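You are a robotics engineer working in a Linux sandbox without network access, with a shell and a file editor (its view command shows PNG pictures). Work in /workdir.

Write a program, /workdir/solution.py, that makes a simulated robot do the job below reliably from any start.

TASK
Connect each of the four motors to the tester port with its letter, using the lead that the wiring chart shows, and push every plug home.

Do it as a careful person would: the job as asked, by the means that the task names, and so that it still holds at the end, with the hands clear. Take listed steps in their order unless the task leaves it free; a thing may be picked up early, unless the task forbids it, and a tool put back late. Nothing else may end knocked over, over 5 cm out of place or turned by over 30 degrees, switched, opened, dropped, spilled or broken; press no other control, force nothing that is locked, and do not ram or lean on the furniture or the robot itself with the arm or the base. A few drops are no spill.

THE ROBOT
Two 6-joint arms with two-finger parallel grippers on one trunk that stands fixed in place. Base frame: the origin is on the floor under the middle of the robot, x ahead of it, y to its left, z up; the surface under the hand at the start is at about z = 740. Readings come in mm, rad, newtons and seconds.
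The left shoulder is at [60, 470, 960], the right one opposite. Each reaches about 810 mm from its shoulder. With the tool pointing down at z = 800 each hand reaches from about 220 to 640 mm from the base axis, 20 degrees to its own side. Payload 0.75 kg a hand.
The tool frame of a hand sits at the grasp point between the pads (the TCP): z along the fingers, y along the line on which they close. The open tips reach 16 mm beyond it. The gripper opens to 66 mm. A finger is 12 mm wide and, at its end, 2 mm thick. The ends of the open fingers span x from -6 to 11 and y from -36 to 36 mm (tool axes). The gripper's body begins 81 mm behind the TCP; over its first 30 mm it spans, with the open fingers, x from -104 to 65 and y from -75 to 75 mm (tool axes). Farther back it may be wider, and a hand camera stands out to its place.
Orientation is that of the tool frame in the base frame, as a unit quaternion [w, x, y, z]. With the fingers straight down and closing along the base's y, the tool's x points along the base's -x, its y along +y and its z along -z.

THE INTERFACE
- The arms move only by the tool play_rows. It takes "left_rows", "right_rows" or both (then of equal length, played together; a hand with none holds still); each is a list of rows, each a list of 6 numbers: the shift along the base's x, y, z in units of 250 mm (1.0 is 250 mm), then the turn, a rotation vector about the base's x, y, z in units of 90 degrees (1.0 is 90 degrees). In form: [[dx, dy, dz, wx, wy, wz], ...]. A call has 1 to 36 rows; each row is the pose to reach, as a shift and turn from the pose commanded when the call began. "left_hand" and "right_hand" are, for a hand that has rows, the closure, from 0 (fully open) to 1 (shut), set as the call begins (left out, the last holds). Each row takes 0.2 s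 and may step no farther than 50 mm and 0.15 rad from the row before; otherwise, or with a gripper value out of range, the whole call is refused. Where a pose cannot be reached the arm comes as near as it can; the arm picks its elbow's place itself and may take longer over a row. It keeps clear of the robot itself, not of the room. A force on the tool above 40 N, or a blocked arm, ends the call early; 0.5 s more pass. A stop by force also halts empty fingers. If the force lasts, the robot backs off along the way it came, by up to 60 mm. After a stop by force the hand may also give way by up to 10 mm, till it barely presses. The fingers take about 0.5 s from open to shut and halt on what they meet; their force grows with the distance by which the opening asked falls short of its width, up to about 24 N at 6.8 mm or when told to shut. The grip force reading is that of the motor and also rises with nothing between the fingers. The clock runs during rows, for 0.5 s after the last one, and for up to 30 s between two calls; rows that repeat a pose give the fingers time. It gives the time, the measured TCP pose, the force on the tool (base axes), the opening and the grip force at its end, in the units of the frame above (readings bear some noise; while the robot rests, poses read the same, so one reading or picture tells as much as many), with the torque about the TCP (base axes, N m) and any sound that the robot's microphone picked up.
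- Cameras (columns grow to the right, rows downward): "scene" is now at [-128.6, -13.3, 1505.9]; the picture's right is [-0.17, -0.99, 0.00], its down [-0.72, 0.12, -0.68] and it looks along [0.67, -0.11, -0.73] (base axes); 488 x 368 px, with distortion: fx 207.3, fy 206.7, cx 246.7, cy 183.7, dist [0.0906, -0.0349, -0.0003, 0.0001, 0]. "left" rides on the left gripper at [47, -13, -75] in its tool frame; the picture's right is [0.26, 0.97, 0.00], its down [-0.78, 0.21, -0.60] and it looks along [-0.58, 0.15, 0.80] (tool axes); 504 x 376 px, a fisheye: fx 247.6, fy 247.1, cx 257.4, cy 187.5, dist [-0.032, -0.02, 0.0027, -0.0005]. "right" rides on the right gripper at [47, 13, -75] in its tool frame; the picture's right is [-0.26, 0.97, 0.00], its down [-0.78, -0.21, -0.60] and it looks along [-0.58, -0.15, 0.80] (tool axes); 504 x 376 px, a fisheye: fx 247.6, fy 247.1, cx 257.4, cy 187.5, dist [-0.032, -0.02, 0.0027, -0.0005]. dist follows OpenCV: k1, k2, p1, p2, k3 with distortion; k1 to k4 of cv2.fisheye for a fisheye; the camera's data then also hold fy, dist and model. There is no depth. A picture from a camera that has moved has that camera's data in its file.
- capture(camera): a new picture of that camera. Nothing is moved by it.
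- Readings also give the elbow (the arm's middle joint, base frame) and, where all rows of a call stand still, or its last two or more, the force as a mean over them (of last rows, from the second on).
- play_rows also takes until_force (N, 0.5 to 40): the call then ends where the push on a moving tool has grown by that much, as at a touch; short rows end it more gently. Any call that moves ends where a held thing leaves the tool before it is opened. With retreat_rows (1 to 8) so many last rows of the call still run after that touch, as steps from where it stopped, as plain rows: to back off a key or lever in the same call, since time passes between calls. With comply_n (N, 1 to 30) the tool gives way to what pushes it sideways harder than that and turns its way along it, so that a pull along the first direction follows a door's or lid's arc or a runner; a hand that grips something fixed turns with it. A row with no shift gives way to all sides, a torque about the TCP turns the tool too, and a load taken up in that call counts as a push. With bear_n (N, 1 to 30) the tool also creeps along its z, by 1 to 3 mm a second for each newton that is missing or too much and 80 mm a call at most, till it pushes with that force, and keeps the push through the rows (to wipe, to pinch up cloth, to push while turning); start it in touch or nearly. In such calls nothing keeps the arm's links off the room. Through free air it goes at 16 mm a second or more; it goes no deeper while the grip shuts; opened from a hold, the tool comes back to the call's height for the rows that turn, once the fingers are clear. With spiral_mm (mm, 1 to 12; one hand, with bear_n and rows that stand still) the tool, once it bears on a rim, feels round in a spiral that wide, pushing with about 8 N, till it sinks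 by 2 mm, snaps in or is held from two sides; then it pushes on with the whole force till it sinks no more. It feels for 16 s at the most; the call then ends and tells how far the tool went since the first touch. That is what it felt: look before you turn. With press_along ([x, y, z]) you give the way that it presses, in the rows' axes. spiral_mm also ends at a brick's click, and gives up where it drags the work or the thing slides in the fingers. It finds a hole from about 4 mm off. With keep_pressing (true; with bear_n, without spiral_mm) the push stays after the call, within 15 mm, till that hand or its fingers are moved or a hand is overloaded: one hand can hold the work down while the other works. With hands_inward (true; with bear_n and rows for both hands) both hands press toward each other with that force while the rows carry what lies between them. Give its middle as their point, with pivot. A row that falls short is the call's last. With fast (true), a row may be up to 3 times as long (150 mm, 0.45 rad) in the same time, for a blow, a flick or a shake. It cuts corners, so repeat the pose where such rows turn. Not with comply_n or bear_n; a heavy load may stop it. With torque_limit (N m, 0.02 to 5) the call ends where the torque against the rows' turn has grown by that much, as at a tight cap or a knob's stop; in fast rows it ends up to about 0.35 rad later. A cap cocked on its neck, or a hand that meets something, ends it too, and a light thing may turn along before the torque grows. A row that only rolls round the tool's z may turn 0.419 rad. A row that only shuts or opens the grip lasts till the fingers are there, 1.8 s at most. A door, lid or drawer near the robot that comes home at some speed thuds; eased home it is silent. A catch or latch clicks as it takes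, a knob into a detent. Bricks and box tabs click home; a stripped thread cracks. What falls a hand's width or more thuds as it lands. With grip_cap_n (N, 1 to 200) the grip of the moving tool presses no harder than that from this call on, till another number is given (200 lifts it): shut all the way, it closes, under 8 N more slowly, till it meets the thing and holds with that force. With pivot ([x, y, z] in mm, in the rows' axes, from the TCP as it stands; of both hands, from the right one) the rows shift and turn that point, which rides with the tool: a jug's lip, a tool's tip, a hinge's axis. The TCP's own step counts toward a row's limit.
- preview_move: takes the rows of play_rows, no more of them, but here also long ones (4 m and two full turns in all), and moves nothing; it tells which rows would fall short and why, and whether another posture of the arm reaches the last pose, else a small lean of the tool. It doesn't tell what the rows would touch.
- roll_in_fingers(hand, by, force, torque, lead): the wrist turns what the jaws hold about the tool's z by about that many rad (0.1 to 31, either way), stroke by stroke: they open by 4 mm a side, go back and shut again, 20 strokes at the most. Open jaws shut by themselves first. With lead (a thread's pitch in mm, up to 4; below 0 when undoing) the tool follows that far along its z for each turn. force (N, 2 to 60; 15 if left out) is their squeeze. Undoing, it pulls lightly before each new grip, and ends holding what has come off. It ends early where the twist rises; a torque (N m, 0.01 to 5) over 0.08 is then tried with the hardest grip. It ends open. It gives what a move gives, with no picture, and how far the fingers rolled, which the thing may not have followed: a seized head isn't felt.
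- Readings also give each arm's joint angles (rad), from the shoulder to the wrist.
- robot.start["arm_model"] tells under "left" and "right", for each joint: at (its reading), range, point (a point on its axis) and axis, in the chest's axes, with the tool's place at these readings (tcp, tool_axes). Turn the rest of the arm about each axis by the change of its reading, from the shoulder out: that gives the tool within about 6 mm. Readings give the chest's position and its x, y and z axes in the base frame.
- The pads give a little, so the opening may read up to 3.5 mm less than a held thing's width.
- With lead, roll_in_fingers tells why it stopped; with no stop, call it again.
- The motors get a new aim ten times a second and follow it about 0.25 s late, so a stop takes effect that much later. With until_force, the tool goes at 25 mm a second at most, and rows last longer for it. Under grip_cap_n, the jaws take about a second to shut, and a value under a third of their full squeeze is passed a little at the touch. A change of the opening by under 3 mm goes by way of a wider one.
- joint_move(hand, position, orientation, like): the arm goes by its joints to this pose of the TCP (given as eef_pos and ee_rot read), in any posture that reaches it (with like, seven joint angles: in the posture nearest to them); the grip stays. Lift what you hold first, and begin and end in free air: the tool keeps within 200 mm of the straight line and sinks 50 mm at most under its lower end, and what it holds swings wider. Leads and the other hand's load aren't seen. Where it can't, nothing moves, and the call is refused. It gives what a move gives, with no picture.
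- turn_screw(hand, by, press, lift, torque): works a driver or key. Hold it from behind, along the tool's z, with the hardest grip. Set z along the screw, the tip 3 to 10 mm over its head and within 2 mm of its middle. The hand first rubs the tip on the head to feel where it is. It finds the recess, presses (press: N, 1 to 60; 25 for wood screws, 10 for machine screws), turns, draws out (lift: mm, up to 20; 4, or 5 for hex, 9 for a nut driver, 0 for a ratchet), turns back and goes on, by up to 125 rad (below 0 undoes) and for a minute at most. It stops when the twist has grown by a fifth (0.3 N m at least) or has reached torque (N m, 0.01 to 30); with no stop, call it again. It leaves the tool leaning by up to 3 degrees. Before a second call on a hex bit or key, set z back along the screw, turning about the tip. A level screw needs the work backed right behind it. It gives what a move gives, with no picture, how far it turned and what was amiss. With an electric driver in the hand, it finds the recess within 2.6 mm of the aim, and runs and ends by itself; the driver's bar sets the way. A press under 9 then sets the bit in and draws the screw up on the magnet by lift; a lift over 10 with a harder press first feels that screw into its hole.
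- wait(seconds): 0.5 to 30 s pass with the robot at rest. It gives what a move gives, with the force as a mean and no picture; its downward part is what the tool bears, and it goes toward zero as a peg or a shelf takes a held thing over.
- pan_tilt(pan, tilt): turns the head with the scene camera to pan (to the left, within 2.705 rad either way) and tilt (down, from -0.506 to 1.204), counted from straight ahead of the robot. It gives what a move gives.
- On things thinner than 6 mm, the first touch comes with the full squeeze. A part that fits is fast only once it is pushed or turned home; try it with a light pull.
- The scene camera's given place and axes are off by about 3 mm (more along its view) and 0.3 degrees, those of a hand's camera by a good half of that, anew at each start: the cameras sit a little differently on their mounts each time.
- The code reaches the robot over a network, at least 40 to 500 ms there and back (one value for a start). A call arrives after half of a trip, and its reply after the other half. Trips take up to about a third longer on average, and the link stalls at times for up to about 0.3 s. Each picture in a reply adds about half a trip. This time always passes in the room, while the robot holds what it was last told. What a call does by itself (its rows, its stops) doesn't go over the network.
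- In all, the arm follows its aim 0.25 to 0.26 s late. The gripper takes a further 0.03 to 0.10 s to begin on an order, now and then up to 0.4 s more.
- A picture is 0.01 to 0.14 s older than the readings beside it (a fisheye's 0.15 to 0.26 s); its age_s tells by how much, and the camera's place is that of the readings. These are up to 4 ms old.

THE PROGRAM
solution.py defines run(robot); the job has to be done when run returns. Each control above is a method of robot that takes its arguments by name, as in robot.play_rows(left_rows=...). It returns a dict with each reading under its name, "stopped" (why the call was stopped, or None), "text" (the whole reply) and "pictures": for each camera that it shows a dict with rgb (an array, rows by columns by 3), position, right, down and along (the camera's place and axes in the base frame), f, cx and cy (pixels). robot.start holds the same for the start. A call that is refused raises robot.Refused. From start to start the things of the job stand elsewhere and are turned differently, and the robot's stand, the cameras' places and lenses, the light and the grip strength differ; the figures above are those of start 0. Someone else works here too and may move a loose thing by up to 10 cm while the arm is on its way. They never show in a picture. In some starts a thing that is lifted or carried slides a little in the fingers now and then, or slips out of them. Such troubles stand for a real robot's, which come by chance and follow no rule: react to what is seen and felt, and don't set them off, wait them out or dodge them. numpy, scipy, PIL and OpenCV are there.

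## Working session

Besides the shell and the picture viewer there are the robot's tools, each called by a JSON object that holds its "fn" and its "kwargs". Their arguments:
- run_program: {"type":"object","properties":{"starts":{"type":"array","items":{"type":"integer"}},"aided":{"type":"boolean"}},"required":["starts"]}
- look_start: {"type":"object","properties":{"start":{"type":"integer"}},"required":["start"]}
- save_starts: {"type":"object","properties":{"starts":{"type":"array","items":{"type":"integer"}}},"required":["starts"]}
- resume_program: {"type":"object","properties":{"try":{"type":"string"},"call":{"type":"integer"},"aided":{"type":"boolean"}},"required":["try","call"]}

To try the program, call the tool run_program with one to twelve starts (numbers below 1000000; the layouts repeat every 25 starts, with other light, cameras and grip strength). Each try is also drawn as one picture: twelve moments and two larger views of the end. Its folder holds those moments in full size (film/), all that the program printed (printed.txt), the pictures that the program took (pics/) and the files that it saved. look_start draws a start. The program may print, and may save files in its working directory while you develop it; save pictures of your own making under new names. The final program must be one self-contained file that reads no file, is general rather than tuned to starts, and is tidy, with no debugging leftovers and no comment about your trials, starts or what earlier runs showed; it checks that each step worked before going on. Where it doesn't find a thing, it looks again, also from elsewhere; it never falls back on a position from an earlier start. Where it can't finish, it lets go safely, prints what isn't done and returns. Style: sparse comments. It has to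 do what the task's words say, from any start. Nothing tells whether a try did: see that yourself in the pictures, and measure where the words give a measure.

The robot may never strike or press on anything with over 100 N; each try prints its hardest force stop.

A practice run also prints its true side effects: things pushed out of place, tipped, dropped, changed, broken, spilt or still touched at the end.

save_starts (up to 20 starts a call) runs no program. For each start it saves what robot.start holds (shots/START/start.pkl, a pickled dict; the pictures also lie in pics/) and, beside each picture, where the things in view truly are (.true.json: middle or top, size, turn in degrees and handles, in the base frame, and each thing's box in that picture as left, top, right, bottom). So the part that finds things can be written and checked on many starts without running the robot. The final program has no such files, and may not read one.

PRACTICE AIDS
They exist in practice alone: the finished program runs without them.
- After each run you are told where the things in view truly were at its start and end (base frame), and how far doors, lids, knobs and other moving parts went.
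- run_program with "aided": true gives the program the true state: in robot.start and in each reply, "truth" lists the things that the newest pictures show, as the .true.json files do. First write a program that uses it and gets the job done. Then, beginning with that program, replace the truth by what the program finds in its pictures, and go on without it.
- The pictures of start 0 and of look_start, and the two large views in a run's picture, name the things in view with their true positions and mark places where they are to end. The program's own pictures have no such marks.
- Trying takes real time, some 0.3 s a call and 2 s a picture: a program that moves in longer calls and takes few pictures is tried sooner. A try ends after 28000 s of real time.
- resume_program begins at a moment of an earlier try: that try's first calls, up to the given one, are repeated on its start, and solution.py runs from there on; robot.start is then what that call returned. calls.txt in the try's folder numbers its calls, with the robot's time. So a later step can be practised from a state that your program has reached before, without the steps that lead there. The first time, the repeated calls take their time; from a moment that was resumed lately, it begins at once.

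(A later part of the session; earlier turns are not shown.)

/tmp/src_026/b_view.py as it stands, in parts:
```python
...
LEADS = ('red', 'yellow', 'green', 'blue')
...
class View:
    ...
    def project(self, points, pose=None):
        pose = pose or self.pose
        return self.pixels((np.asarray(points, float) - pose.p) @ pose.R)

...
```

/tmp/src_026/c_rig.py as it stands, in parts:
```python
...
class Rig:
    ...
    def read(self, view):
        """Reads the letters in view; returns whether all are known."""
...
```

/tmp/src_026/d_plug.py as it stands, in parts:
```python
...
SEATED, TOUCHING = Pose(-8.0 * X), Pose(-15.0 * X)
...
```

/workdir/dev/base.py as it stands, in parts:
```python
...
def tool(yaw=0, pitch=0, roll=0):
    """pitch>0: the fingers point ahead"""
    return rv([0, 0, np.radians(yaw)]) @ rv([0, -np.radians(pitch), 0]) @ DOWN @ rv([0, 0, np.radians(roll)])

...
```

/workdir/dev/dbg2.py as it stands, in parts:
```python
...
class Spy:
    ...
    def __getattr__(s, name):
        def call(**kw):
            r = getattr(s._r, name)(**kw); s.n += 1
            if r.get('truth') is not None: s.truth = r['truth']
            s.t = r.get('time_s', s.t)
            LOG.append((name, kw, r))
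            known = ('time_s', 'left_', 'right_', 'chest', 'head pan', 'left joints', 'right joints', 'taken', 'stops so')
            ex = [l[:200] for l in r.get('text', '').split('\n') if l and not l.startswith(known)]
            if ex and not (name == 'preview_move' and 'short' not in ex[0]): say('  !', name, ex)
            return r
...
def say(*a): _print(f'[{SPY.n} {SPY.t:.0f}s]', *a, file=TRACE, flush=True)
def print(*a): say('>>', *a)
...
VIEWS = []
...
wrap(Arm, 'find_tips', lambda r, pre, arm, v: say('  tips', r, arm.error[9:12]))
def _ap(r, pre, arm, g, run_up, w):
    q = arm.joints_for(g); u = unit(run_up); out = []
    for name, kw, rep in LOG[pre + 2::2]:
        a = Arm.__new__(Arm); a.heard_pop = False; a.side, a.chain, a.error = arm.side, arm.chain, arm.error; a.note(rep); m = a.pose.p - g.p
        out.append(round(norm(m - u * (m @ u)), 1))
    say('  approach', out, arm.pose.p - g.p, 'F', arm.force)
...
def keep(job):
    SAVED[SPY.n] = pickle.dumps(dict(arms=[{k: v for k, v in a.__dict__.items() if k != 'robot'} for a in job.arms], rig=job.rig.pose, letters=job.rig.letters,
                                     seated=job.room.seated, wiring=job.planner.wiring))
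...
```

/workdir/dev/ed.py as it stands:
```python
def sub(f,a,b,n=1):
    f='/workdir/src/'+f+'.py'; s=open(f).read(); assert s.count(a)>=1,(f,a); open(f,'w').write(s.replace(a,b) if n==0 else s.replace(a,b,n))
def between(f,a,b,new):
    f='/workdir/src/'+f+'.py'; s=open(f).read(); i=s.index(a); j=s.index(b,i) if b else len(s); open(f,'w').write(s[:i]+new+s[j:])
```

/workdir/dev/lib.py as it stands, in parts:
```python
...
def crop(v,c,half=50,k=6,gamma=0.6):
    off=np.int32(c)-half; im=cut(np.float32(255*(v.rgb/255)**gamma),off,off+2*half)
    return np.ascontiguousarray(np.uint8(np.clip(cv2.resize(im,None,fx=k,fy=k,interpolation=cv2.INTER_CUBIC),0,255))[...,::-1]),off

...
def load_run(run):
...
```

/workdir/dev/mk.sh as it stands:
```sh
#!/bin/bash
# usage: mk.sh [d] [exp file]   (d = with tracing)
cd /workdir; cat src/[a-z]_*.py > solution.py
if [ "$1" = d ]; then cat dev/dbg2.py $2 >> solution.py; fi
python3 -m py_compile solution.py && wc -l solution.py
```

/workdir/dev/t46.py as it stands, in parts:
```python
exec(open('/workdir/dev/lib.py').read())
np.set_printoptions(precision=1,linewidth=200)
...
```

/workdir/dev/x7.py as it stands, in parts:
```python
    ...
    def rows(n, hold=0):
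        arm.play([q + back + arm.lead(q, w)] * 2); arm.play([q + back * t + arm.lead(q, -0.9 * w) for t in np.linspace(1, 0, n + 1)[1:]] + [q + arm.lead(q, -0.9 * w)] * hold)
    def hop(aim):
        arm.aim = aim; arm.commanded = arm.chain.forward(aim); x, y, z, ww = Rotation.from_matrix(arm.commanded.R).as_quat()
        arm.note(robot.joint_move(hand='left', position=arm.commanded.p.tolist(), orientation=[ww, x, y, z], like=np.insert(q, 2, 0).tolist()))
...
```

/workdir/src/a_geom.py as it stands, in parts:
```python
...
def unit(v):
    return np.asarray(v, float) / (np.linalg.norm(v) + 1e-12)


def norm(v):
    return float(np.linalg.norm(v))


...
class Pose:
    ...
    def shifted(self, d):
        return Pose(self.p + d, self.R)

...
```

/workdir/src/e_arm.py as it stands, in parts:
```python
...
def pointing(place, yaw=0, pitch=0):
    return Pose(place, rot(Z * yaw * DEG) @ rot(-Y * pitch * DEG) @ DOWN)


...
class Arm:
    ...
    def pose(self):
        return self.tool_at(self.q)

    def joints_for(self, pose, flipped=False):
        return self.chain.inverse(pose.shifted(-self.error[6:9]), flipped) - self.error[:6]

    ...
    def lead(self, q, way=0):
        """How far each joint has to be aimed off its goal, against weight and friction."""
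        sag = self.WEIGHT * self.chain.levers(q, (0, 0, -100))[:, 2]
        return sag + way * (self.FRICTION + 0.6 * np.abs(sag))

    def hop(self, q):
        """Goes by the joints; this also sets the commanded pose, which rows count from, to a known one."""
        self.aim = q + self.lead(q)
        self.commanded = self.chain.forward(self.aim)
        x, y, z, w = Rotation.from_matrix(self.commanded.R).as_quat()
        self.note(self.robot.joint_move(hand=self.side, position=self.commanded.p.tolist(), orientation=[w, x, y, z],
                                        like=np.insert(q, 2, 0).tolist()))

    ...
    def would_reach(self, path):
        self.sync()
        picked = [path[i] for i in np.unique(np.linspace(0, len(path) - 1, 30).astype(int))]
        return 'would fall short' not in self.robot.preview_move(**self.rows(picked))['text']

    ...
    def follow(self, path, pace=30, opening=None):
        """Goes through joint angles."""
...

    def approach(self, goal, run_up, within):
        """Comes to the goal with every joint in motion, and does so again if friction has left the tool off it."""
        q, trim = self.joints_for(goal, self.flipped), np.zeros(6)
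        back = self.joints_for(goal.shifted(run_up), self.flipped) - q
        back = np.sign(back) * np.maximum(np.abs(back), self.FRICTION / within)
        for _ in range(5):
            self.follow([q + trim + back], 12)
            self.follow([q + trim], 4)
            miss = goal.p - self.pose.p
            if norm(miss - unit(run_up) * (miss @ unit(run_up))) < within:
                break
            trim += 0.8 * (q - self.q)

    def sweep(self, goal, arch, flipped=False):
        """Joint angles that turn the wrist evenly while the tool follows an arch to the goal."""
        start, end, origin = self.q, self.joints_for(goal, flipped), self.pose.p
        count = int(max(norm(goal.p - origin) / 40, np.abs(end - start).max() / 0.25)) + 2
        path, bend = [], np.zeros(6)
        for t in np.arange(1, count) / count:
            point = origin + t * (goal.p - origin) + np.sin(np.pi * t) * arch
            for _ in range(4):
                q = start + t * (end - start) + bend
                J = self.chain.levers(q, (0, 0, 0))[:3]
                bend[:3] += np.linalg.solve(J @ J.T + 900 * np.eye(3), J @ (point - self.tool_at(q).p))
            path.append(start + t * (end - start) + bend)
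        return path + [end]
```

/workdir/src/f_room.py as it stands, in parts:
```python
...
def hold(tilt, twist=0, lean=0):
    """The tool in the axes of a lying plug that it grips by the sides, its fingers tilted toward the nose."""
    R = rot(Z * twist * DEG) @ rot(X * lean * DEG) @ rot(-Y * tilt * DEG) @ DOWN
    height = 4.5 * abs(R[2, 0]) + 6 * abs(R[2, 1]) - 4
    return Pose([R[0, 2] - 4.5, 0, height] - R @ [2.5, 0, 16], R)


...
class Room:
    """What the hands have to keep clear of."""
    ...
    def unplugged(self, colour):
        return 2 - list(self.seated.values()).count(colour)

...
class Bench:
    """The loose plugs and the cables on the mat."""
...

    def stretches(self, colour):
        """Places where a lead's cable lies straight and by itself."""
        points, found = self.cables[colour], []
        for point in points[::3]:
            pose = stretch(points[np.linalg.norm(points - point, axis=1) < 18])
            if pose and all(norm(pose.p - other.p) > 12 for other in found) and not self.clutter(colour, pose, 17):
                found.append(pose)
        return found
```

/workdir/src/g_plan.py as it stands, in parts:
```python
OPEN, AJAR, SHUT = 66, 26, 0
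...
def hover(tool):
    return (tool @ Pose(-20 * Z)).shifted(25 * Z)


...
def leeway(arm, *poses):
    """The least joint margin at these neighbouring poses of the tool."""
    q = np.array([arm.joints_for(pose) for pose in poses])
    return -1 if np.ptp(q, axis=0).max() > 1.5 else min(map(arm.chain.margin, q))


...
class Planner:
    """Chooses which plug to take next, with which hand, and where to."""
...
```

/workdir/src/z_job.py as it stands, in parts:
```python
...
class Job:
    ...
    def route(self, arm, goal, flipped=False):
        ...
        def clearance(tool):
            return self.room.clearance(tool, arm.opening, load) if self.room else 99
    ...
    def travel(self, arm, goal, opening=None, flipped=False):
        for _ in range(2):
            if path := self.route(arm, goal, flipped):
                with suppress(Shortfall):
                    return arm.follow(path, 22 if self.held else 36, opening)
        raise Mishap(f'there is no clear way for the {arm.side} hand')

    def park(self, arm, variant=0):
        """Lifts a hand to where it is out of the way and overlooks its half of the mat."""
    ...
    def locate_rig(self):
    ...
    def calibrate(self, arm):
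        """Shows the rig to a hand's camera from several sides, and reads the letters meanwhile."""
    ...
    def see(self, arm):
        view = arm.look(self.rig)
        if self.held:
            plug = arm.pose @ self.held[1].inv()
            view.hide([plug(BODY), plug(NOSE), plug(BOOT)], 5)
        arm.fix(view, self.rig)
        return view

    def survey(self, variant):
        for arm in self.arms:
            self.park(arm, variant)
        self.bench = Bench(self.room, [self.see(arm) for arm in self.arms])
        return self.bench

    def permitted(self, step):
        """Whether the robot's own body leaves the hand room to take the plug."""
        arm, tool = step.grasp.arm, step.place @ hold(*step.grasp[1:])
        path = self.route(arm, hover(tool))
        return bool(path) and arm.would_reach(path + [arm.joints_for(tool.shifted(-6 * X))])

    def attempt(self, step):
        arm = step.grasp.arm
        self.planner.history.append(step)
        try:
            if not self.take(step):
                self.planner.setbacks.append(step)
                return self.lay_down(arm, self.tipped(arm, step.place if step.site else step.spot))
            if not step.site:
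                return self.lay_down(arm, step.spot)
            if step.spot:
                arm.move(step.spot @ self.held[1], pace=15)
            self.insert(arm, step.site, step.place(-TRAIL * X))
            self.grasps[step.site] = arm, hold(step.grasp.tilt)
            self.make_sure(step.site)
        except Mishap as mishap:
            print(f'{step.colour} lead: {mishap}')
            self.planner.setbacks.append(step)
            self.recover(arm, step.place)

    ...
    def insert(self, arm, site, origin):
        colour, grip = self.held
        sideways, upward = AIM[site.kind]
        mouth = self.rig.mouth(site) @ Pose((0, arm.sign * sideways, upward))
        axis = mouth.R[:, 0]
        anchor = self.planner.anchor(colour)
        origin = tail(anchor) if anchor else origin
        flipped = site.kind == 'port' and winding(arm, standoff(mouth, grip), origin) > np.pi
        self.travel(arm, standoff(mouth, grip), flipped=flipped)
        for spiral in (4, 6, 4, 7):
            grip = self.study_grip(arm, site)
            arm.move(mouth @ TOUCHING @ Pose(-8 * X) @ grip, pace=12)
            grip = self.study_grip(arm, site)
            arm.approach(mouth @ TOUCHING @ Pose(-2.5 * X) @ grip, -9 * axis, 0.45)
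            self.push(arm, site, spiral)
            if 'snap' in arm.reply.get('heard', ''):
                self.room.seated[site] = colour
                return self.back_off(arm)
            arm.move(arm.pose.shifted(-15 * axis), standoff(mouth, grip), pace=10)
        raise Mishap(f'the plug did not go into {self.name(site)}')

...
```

```bash
cd /workdir && cut -c1-220 runs/039_start11/trace.txt
```

```text
[25 38s] rows mean [-0.1 -1.2 -1.6  1.4 -1.7  1.6  0.1 -0.7  1.3  0.3 -0.8  1.2] std [21. 32. 37. 44. 30. 58.  6.  8.  8.  6.  8.  9.]
[25 38s]     [-3.1 -4.9  5.9 -3.2 -8.1  5.2  0.4  0.9  1.4  0.8  1.   1.2]
[25 38s]     [ 1.9  0.1 -5.1  5.8  1.9 -5.8 -0.2 -1.4  1.7 -0.3 -1.8  1.2]
[25 38s]     [ 0.9  4.1 -6.1 -1.2  1.9  3.2  0.5 -1.6  0.   0.7 -1.1 -0.1]
[25 38s]     [-1.1 -0.9 -3.1  3.8 -0.1 -3.8  0.5  0.   1.4  0.7 -0.5  1.3]
[25 38s]     [ 1.9 -4.9  1.9 -5.2 -3.1  7.2 -0.7 -1.   2.3 -0.1 -1.1  2.6]
[26 39s]   stay {} opening 66.0 moved [ 0.1 -0.1 -0. ]
[27 40s]   stay {} opening 66.0 moved [ 0.1 -0.   0.1]
[28 41s]   stay {} opening 66.0 moved [ 0.1 -0.1 -0. ]
[29 42s]   stay {} opening 66.0 moved [ 0.2 -0.  -0. ]
[30 44s]   stay {} opening 66.0 moved [0. 0. 0.]
[31 45s]   stay {} opening 66.0 moved [0.1 0.3 0.2]
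[32 46s]   stay {} opening 66.0 moved [ 0.1 -0.  -0. ]
[33 47s]   stay {} opening 66.0 moved [ 0.1  0.  -0.1]
[34 48s]   stay {} opening 66.0 moved [0. 0. 0.]
[35 50s]   stay {} opening 66.0 moved [ 0.1 -0.  -0.1]
[35 50s] stay mean [ 1.9 -0.5  0.3 -0.8 -3.1  8.2 -0.6 -1.3  0.8 -0.5 -1.3  0.4] std [ 0.  5. 12.  8.  0.  0.  3.  1.  1.  2.  3.  2.]
[35 50s]     [ 1.9 -0.9  1.9 -1.2 -3.1  8.2 -1.1 -1.4  0.6 -0.8 -1.   0.1]
[35 50s]     [ 1.9 -0.9  1.9 -1.2 -3.1  8.2 -1.  -1.4  0.7 -0.8 -1.   0.1]
[35 50s]     [ 1.9 -0.9  0.9 -1.2 -3.1  8.2 -0.9 -1.5  0.7 -0.6 -1.2  0.4]
[35 50s]     [ 1.9 -0.9  0.9 -1.2 -3.1  8.2 -0.7 -1.5  0.7 -0.6 -1.2  0.4]
[35 50s]     [ 1.9 -0.9  0.9 -1.2 -3.1  8.2 -0.7 -1.5  0.7 -0.6 -1.2  0.4]
[45 61s] wait mean [ 0.9  1.3 -2.7  0.8 -1.1  8.2 -0.1 -1.1  0.3  0.1 -1.1  0.2] std [ 0. 10.  8.  0.  0.  0.  1.  0.  3.  1.  2.  4.]
[45 61s]     [ 0.9  0.1 -1.1  0.8 -1.1  8.2 -0.3 -1.2  0.7 -0.2 -0.9  0.3]
[45 61s]     [ 0.9  0.1 -1.1  0.8 -1.1  8.2 -0.2 -1.2  0.6 -0.2 -0.9  0.3]
[45 61s]     [ 0.9  0.1 -3.1  0.8 -1.1  8.2 -0.2 -1.2  0.6  0.3 -1.3  1. ]
[45 61s]     [ 0.9  0.1 -3.1  0.8 -1.1  8.2 -0.1 -1.2  0.5  0.3 -1.3  1. ]
[45 61s]     [ 0.9  2.1 -3.1  0.8 -1.1  8.2 -0.1 -1.2  0.5  0.1 -1.2 -0.1]
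[65 101s] rows12 mean [-0.  -1.2 -1.9  2.8 -2.2 -0.   0.1 -0.9  1.4  0.2 -1.   1.2] std [11. 18. 32. 30. 29. 37.  4.  6.  4.  4.  7.  5.]
[85 140s] rows3+8 mean [ 1.6 -0.5 -3.5  2.5  0.9  1.5 -0.2 -1.3  1.6 -0.1 -1.4  1.3] std [18. 29. 46. 26. 24. 41. 10.  7.  6. 10.  6.  7.]
[105 157s] hop mean [-1.5 -2.1  0.2  1.  -3.4  1.3  0.5 -0.1  1.3  0.6 -0.1  1.1] std [15. 15. 26. 35. 23. 49.  3.  2.  2.  4.  5.  4.]
[135 183s] hop2 mean [ 0.7 -1.3 -0.8  0.7 -1.3  2.1 -0.1 -0.9  1.3 -0.  -0.8  1. ] std [10.  8. 16. 40. 10. 31.  3.  4.  3.  3.  6.  4.]
[145 191s] hopstay mean [-1.1  0.  -3.7  5.8 -1.1 -2.2  0.5 -0.6  0.9  0.6 -0.8  0.9] std [ 0.  3. 13.  0.  0.  8.  2.  1.  0.  3.  3.  3.]
[145 191s] END cpu 1
```

```bash
cd /workdir && cat > /tmp/e1.py <<'EOF'
exec(open('/workdir/dev/ed.py').read())
sub('e_arm', '''    def hop(self, q):
        """Goes by the joints; this also sets the commanded pose, which rows count from, to a known one."""
        self.aim = q + self.lead(q)
''', '''    def hop(self, q, way=0):
        """Goes by the joints; this also sets the commanded pose, which rows count from, to a known one."""
        self.aim = q + self.lead(q, way)
''')
between('e_arm', "    def approach(self", "    def sweep(self", '''    def approach(self, goal, run_up, within, step=None):
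        """Comes to the goal with every joint in motion, again and again while friction leaves the tool off it."""
        q, trim = self.joints_for(goal, self.flipped), np.zeros(6)
        back = self.joints_for(goal.shifted(run_up), self.flipped) - q
        back = np.sign(back) * np.maximum(np.abs(back), self.FRICTION / within)
        for gain in (0.9, 0.6, 0.5, 0.4, 0.4, 0.3, 0.3, 0.3):
            (step or self.glide)(q + trim, back)
            miss = norm(np.cross(goal.p - self.pose.p, unit(run_up)))
            if miss < within:
                break
            trim += gain * (q - self.q)
        return miss

    def glide(self, q, back):
        self.follow([q + back], 12)
        self.follow([q], 4)

    def inch(self, q, back):
        """Like glide, but by the joints, which is more exact than rows."""
        try:
            self.hop(q + back, np.sign(back))
            self.hop(q, -0.9 * np.sign(back))
        except self.robot.Refused:
            self.commanded = None
            self.glide(q, back)

''')
sub('z_job', "arm.approach(mouth @ TOUCHING @ Pose(-2.5 * X) @ grip, -9 * axis, 0.45)", "arm.approach(mouth @ TOUCHING @ Pose(-2.5 * X) @ grip, -9 * axis, 0.4, arm.inch)")
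s=open('/workdir/dev/dbg2.py').read()
s=s.replace("def _ap(r, pre, arm, g, run_up, w):","def _ap(r, pre, arm, g, run_up, w, *a):")
s=s.replace("r = getattr(s._r, name)(**kw); s.n += 1","""try: r = getattr(s._r, name)(**kw); s.n += 1
            except s.Refused as e: say('  ! REFUSED', name, str(e)[:100]); raise""")
open('/workdir/dev/dbg2.py','w').write(s)
EOF
python3 /tmp/e1.py; dev/mk.sh d
cat > dev/t47.py <<'EOF'
# first surveys of many runs: zoom on crossings
exec(open('/workdir/dev/lib.py').read())
from scipy import ndimage
ims=[]
for run in sys.argv[1:]:
    LOG,views,S,rig=load_run(run)
    n=min(n for n in views if n-1 in views and views[n].side!=views[n-1].side and views[n].tool.p[2]>940)
    vs=[views[n-1],views[n]]; b=Bench(Room(rig),vs)
    for c,d in combinations(LEADS,2):
        if not len(b.cables[c]) or not len(b.cables[d]): continue
        dist,_=cKDTree(b.cables[d]).query(b.cables[c]); P=b.cables[c][dist<7]
        if len(P):
            p=P.mean(0); print(run,c,d,len(P),p.round(),np.ptp(P,axis=0).round())
            for v in vs:
                im,off=crop(v,v.project(p),20,5,0.8); cv2.putText(im,f'{run[9:]} {c[0]}{d[0]} {norm(p-v.pose.p):.0f}',(2,14),0,0.5,(255,0,255),1); ims.append(im)
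while len(ims)%8: ims.append(np.zeros_like(ims[0]))
cv2.imwrite('/tmp/v.png',np.vstack([np.hstack(ims[i:i+8]) for i in range(0,len(ims),8)]))
EOF
python3 dev/t47.py $(cd runs; ls -d 036_* 033_start[24589] 026_start[0167])
```

```text
1736 solution.py
026_start0 red yellow 14 [351.  45. 743.] [ 3. 42.  0.]
026_start0 yellow green 46 [ 480. -404.  743.] [ 93. 258.   0.]
026_start1 yellow green 27 [ 480. -237.  743.] [ 21. 306.   0.]
026_start1 yellow blue 15 [413.  87. 743.] [ 6. 30.  0.]
026_start6 red yellow 26 [468.  29. 743.] [  3. 186.   0.]
026_start6 red green 3 [ 478. -200.  743.] [3. 3. 0.]
026_start6 yellow green 40 [ 488. -413.  743.] [21. 63.  0.]
026_start7 yellow green 35 [ 482. -451.  743.] [18. 33.  0.]
033_start2 yellow green 40 [ 482. -372.  743.] [24. 75.  0.]
033_start4 red green 6 [362. 158. 743.] [ 0. 15.  0.]
033_start4 red blue 16 [357.  16. 743.] [ 9. 57.  0.]
033_start4 yellow green 37 [ 466. -320.  743.] [108. 432.   0.]
033_start4 green blue 9 [385.  47. 743.] [ 3. 21.  0.]
033_start5 red yellow 16 [ 357. -177.  743.] [ 6. 27.  0.]
033_start5 yellow green 56 [ 496. -410.  743.] [27. 63.  0.]
033_start8 yellow green 76 [ 477. -163.  743.] [ 33. 384.   0.]
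033_start9 red yellow 35 [ 470. -136.  743.] [18. 48.  0.]
033_start9 red green 2 [442. -88. 743.] [3. 3. 0.]
033_start9 yellow green 21 [ 474. -179.  743.] [ 9. 48.  0.]
036_start10 yellow green 47 [ 496. -412.  743.] [24. 63.  0.]
036_start11 red blue 9 [281. 107. 743.] [15. 27.  0.]
036_start11 yellow green 71 [ 472. -232.  743.] [ 51. 489.   0.]
036_start13 red blue 9 [ 298. -178.  743.] [18. 24.  0.]
036_start13 yellow green 12 [402. -98. 743.] [ 3. 24.  0.]
036_start14 red green 7 [ 463. -161.  743.] [ 3. 99.  0.]
036_start14 yellow green 25 [ 490. -458.  743.] [18. 36.  0.]
036_start15 red yellow 19 [449. -21. 743.] [ 6. 69.  0.]
036_start15 yellow green 43 [ 473. -343.  743.] [ 75. 309.   0.]
036_start16 yellow green 44 [ 482. -245.  743.] [ 24. 576.   0.]
036_start17 red blue 3 [297. -72. 743.] [12.  6.  0.]
036_start17 yellow green 30 [ 475. -291.  743.] [ 66. 333.   0.]
036_start18 red yellow 22 [402. -44. 743.] [ 33. 165.   0.]
036_start18 yellow green 80 [ 490. -374.  743.] [24. 96.  0.]
036_start19 yellow green 18 [ 472. -145.  743.] [ 39. 426.   0.]
036_start3 red green 17 [450.  32. 743.] [  3. 114.   0.]
036_start3 yellow green 48 [ 477. -415.  743.] [21. 57.  0.]
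```

View /tmp/v.png

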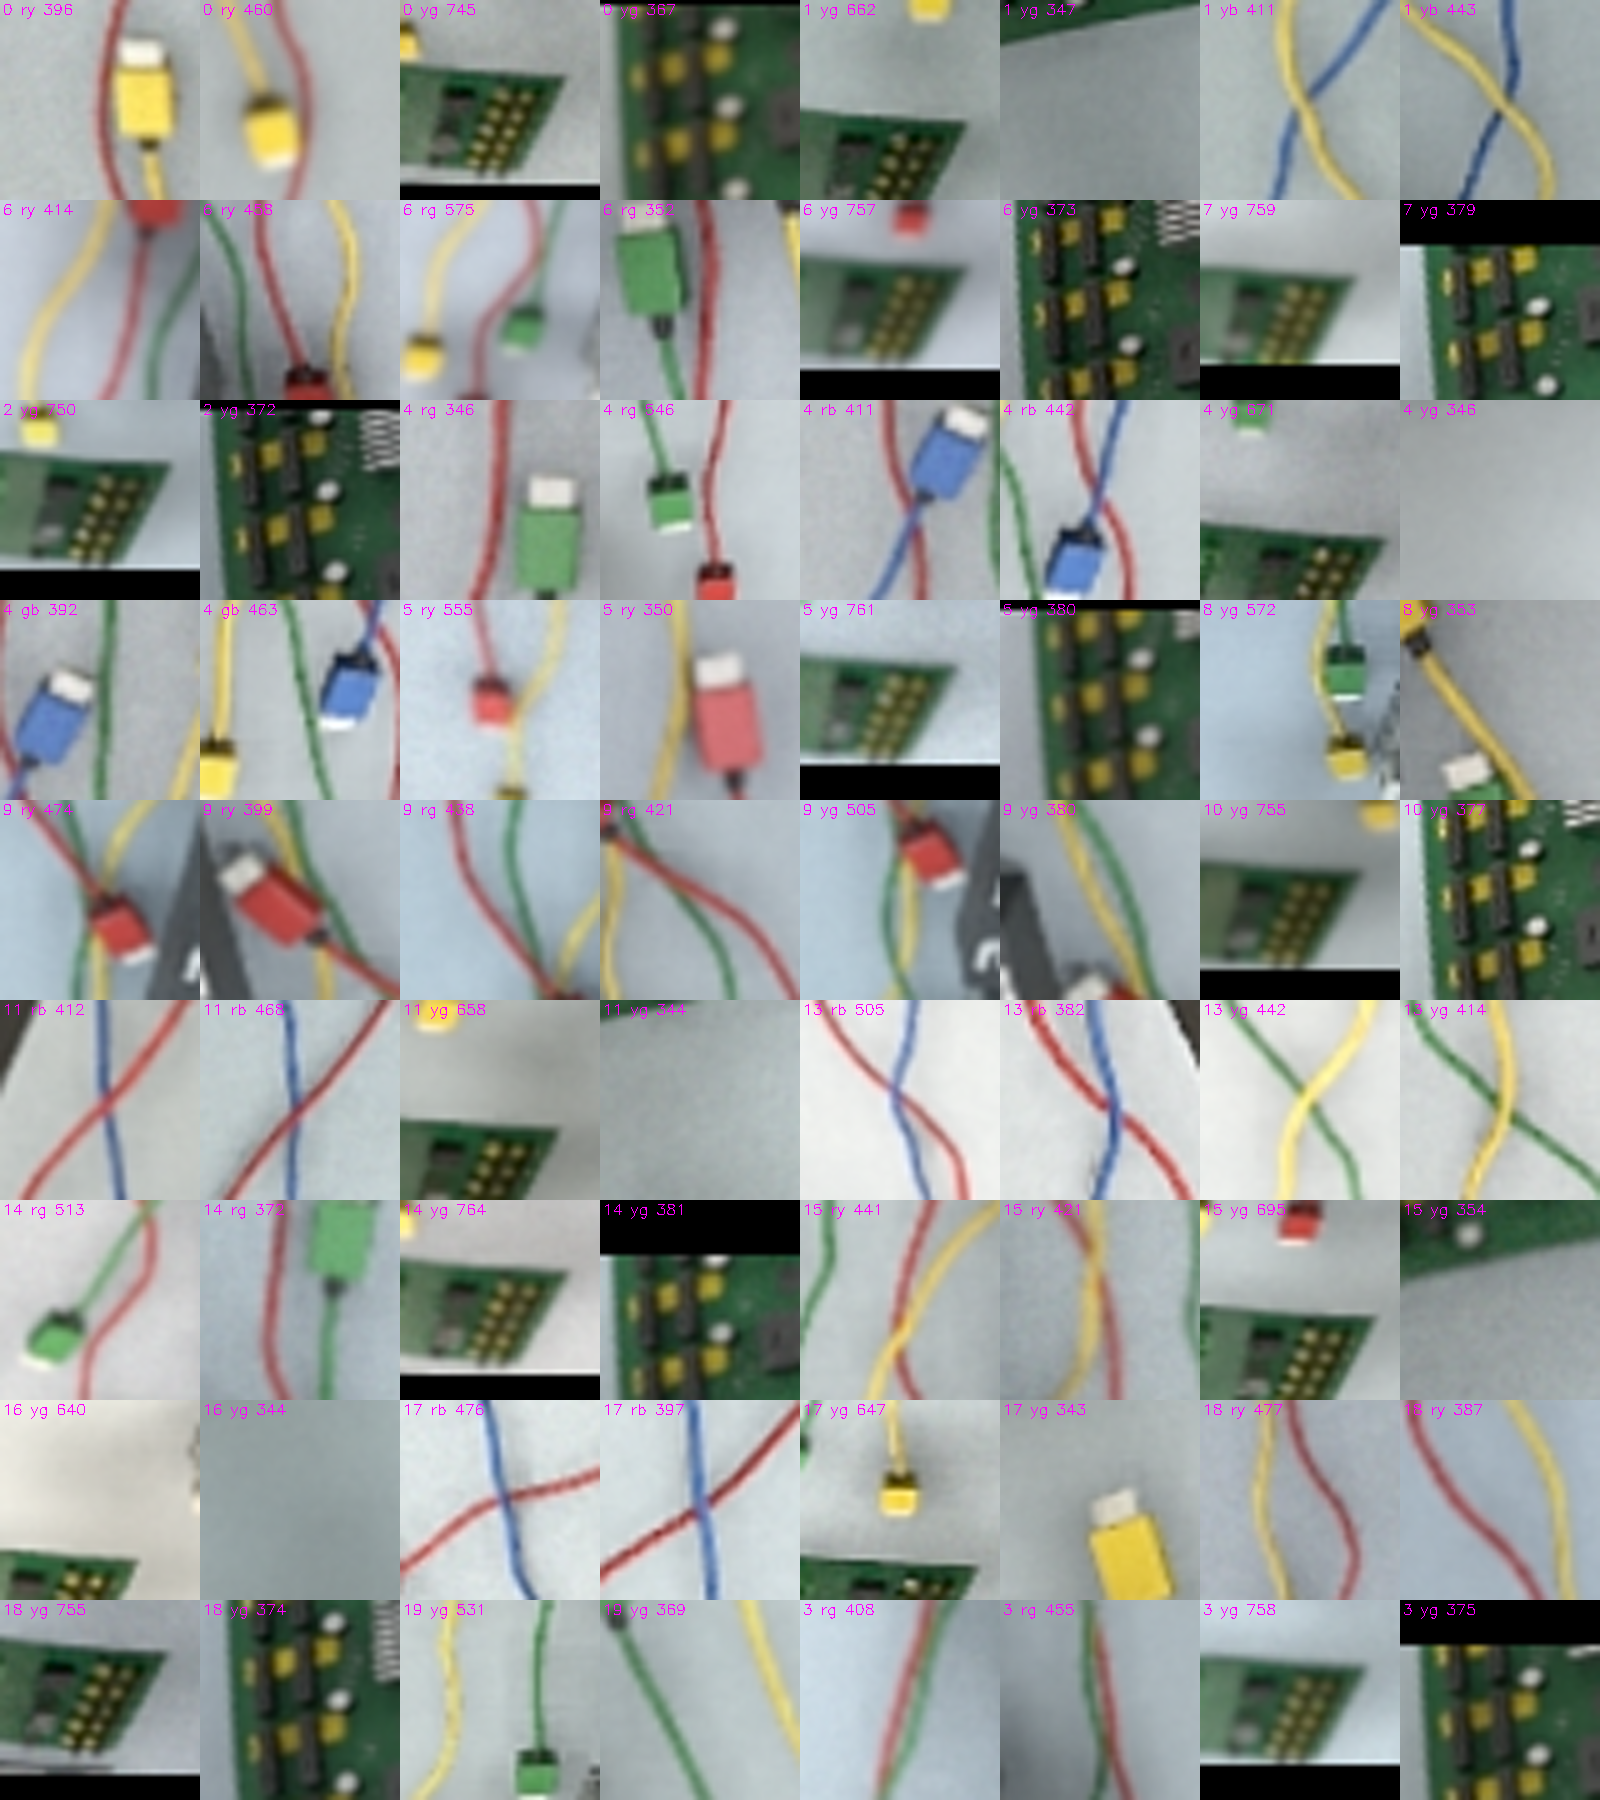

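```bash
cd /workdir && cat > /tmp/e1.py <<'EOF'
exec(open('/workdir/dev/ed.py').read())
sub('f_room', '''    def stretches(self, colour):''', '''    def contacts(self, colour):
        """Places on the mat where a lead meets another one that is not yet connected."""
        points, places = self.cables[colour], []
        others = [self.cables[other] for other in LEADS if other != colour and self.room.unplugged(other)]
        meeting = cKDTree(np.vstack(others + [0 * X])).query(points)[0] < 10
        points = points[meeting & (np.abs(points[:, 1] - self.room.rig.pose.p[1]) < 320)]
        while len(points):
            near = np.linalg.norm(points - points[0], axis=1) < 90
            places.append((points[near].min(0) + points[near].max(0)) / 2)
            points = points[~near]
        return places

    def stretches(self, colour):''')
sub('z_job', '''    def permitted(self, step):''', '''    def close_up(self, place):
        """A picture from right above a place on the mat, or None."""
        for (yaw, pitch), arm in product([(90, 25), (60, 25), (120, 25), (90, 10), (30, 25)],
                                         sorted(self.arms, key=lambda arm: -arm.sign * place[1])):
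            goal = pointing(place + 165 * Z, -arm.sign * yaw, pitch) @ Pose(-arm.mount.p)
            if leeway(arm, goal) > 0.1 and self.room.clearance(goal, OPEN) > 20 and self.reaches(arm, goal):
                self.travel(arm, goal, OPEN)
                view = self.see(arm)
                self.park(arm)
                return view

    def reaches(self, arm, goal, *beyond):
        """Whether the room and the robot's own body leave the hand a way there."""
        path = self.route(arm, goal)
        return bool(path) and arm.would_reach(path + [arm.joints_for(pose) for pose in beyond])

    def permitted(self, step):''')
between('z_job', '''        """Whether the robot's own body leaves the hand room to take the plug."""''', "    def attempt(", '''        tool = step.place @ hold(*step.grasp[1:])
        return self.reaches(step.grasp.arm, hover(tool), tool.shifted(-6 * X))

''')
EOF
python3 /tmp/e1.py
cat > dev/x8.py <<'EOF'
def _run(robot):
    job = Job(robot); job.locate_rig()
    for arm in job.arms: job.calibrate(arm)
    job.planner = Planner(job.arms, job.room, dict(zip(LEADS, 'XEYZ'))); keep(job)
    bench = job.survey(0); done = []
    for colour in LEADS:
        for p in bench.contacts(colour):
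            if all(norm(p - d) > 25 for d in done):
                done.append(p); v = job.close_up(p); say('CLOSE', colour, *p.round(), bool(v), VIEWS[-1][0])
EOF
dev/mk.sh d dev/x8.py
```

```text
1771 solution.py
```

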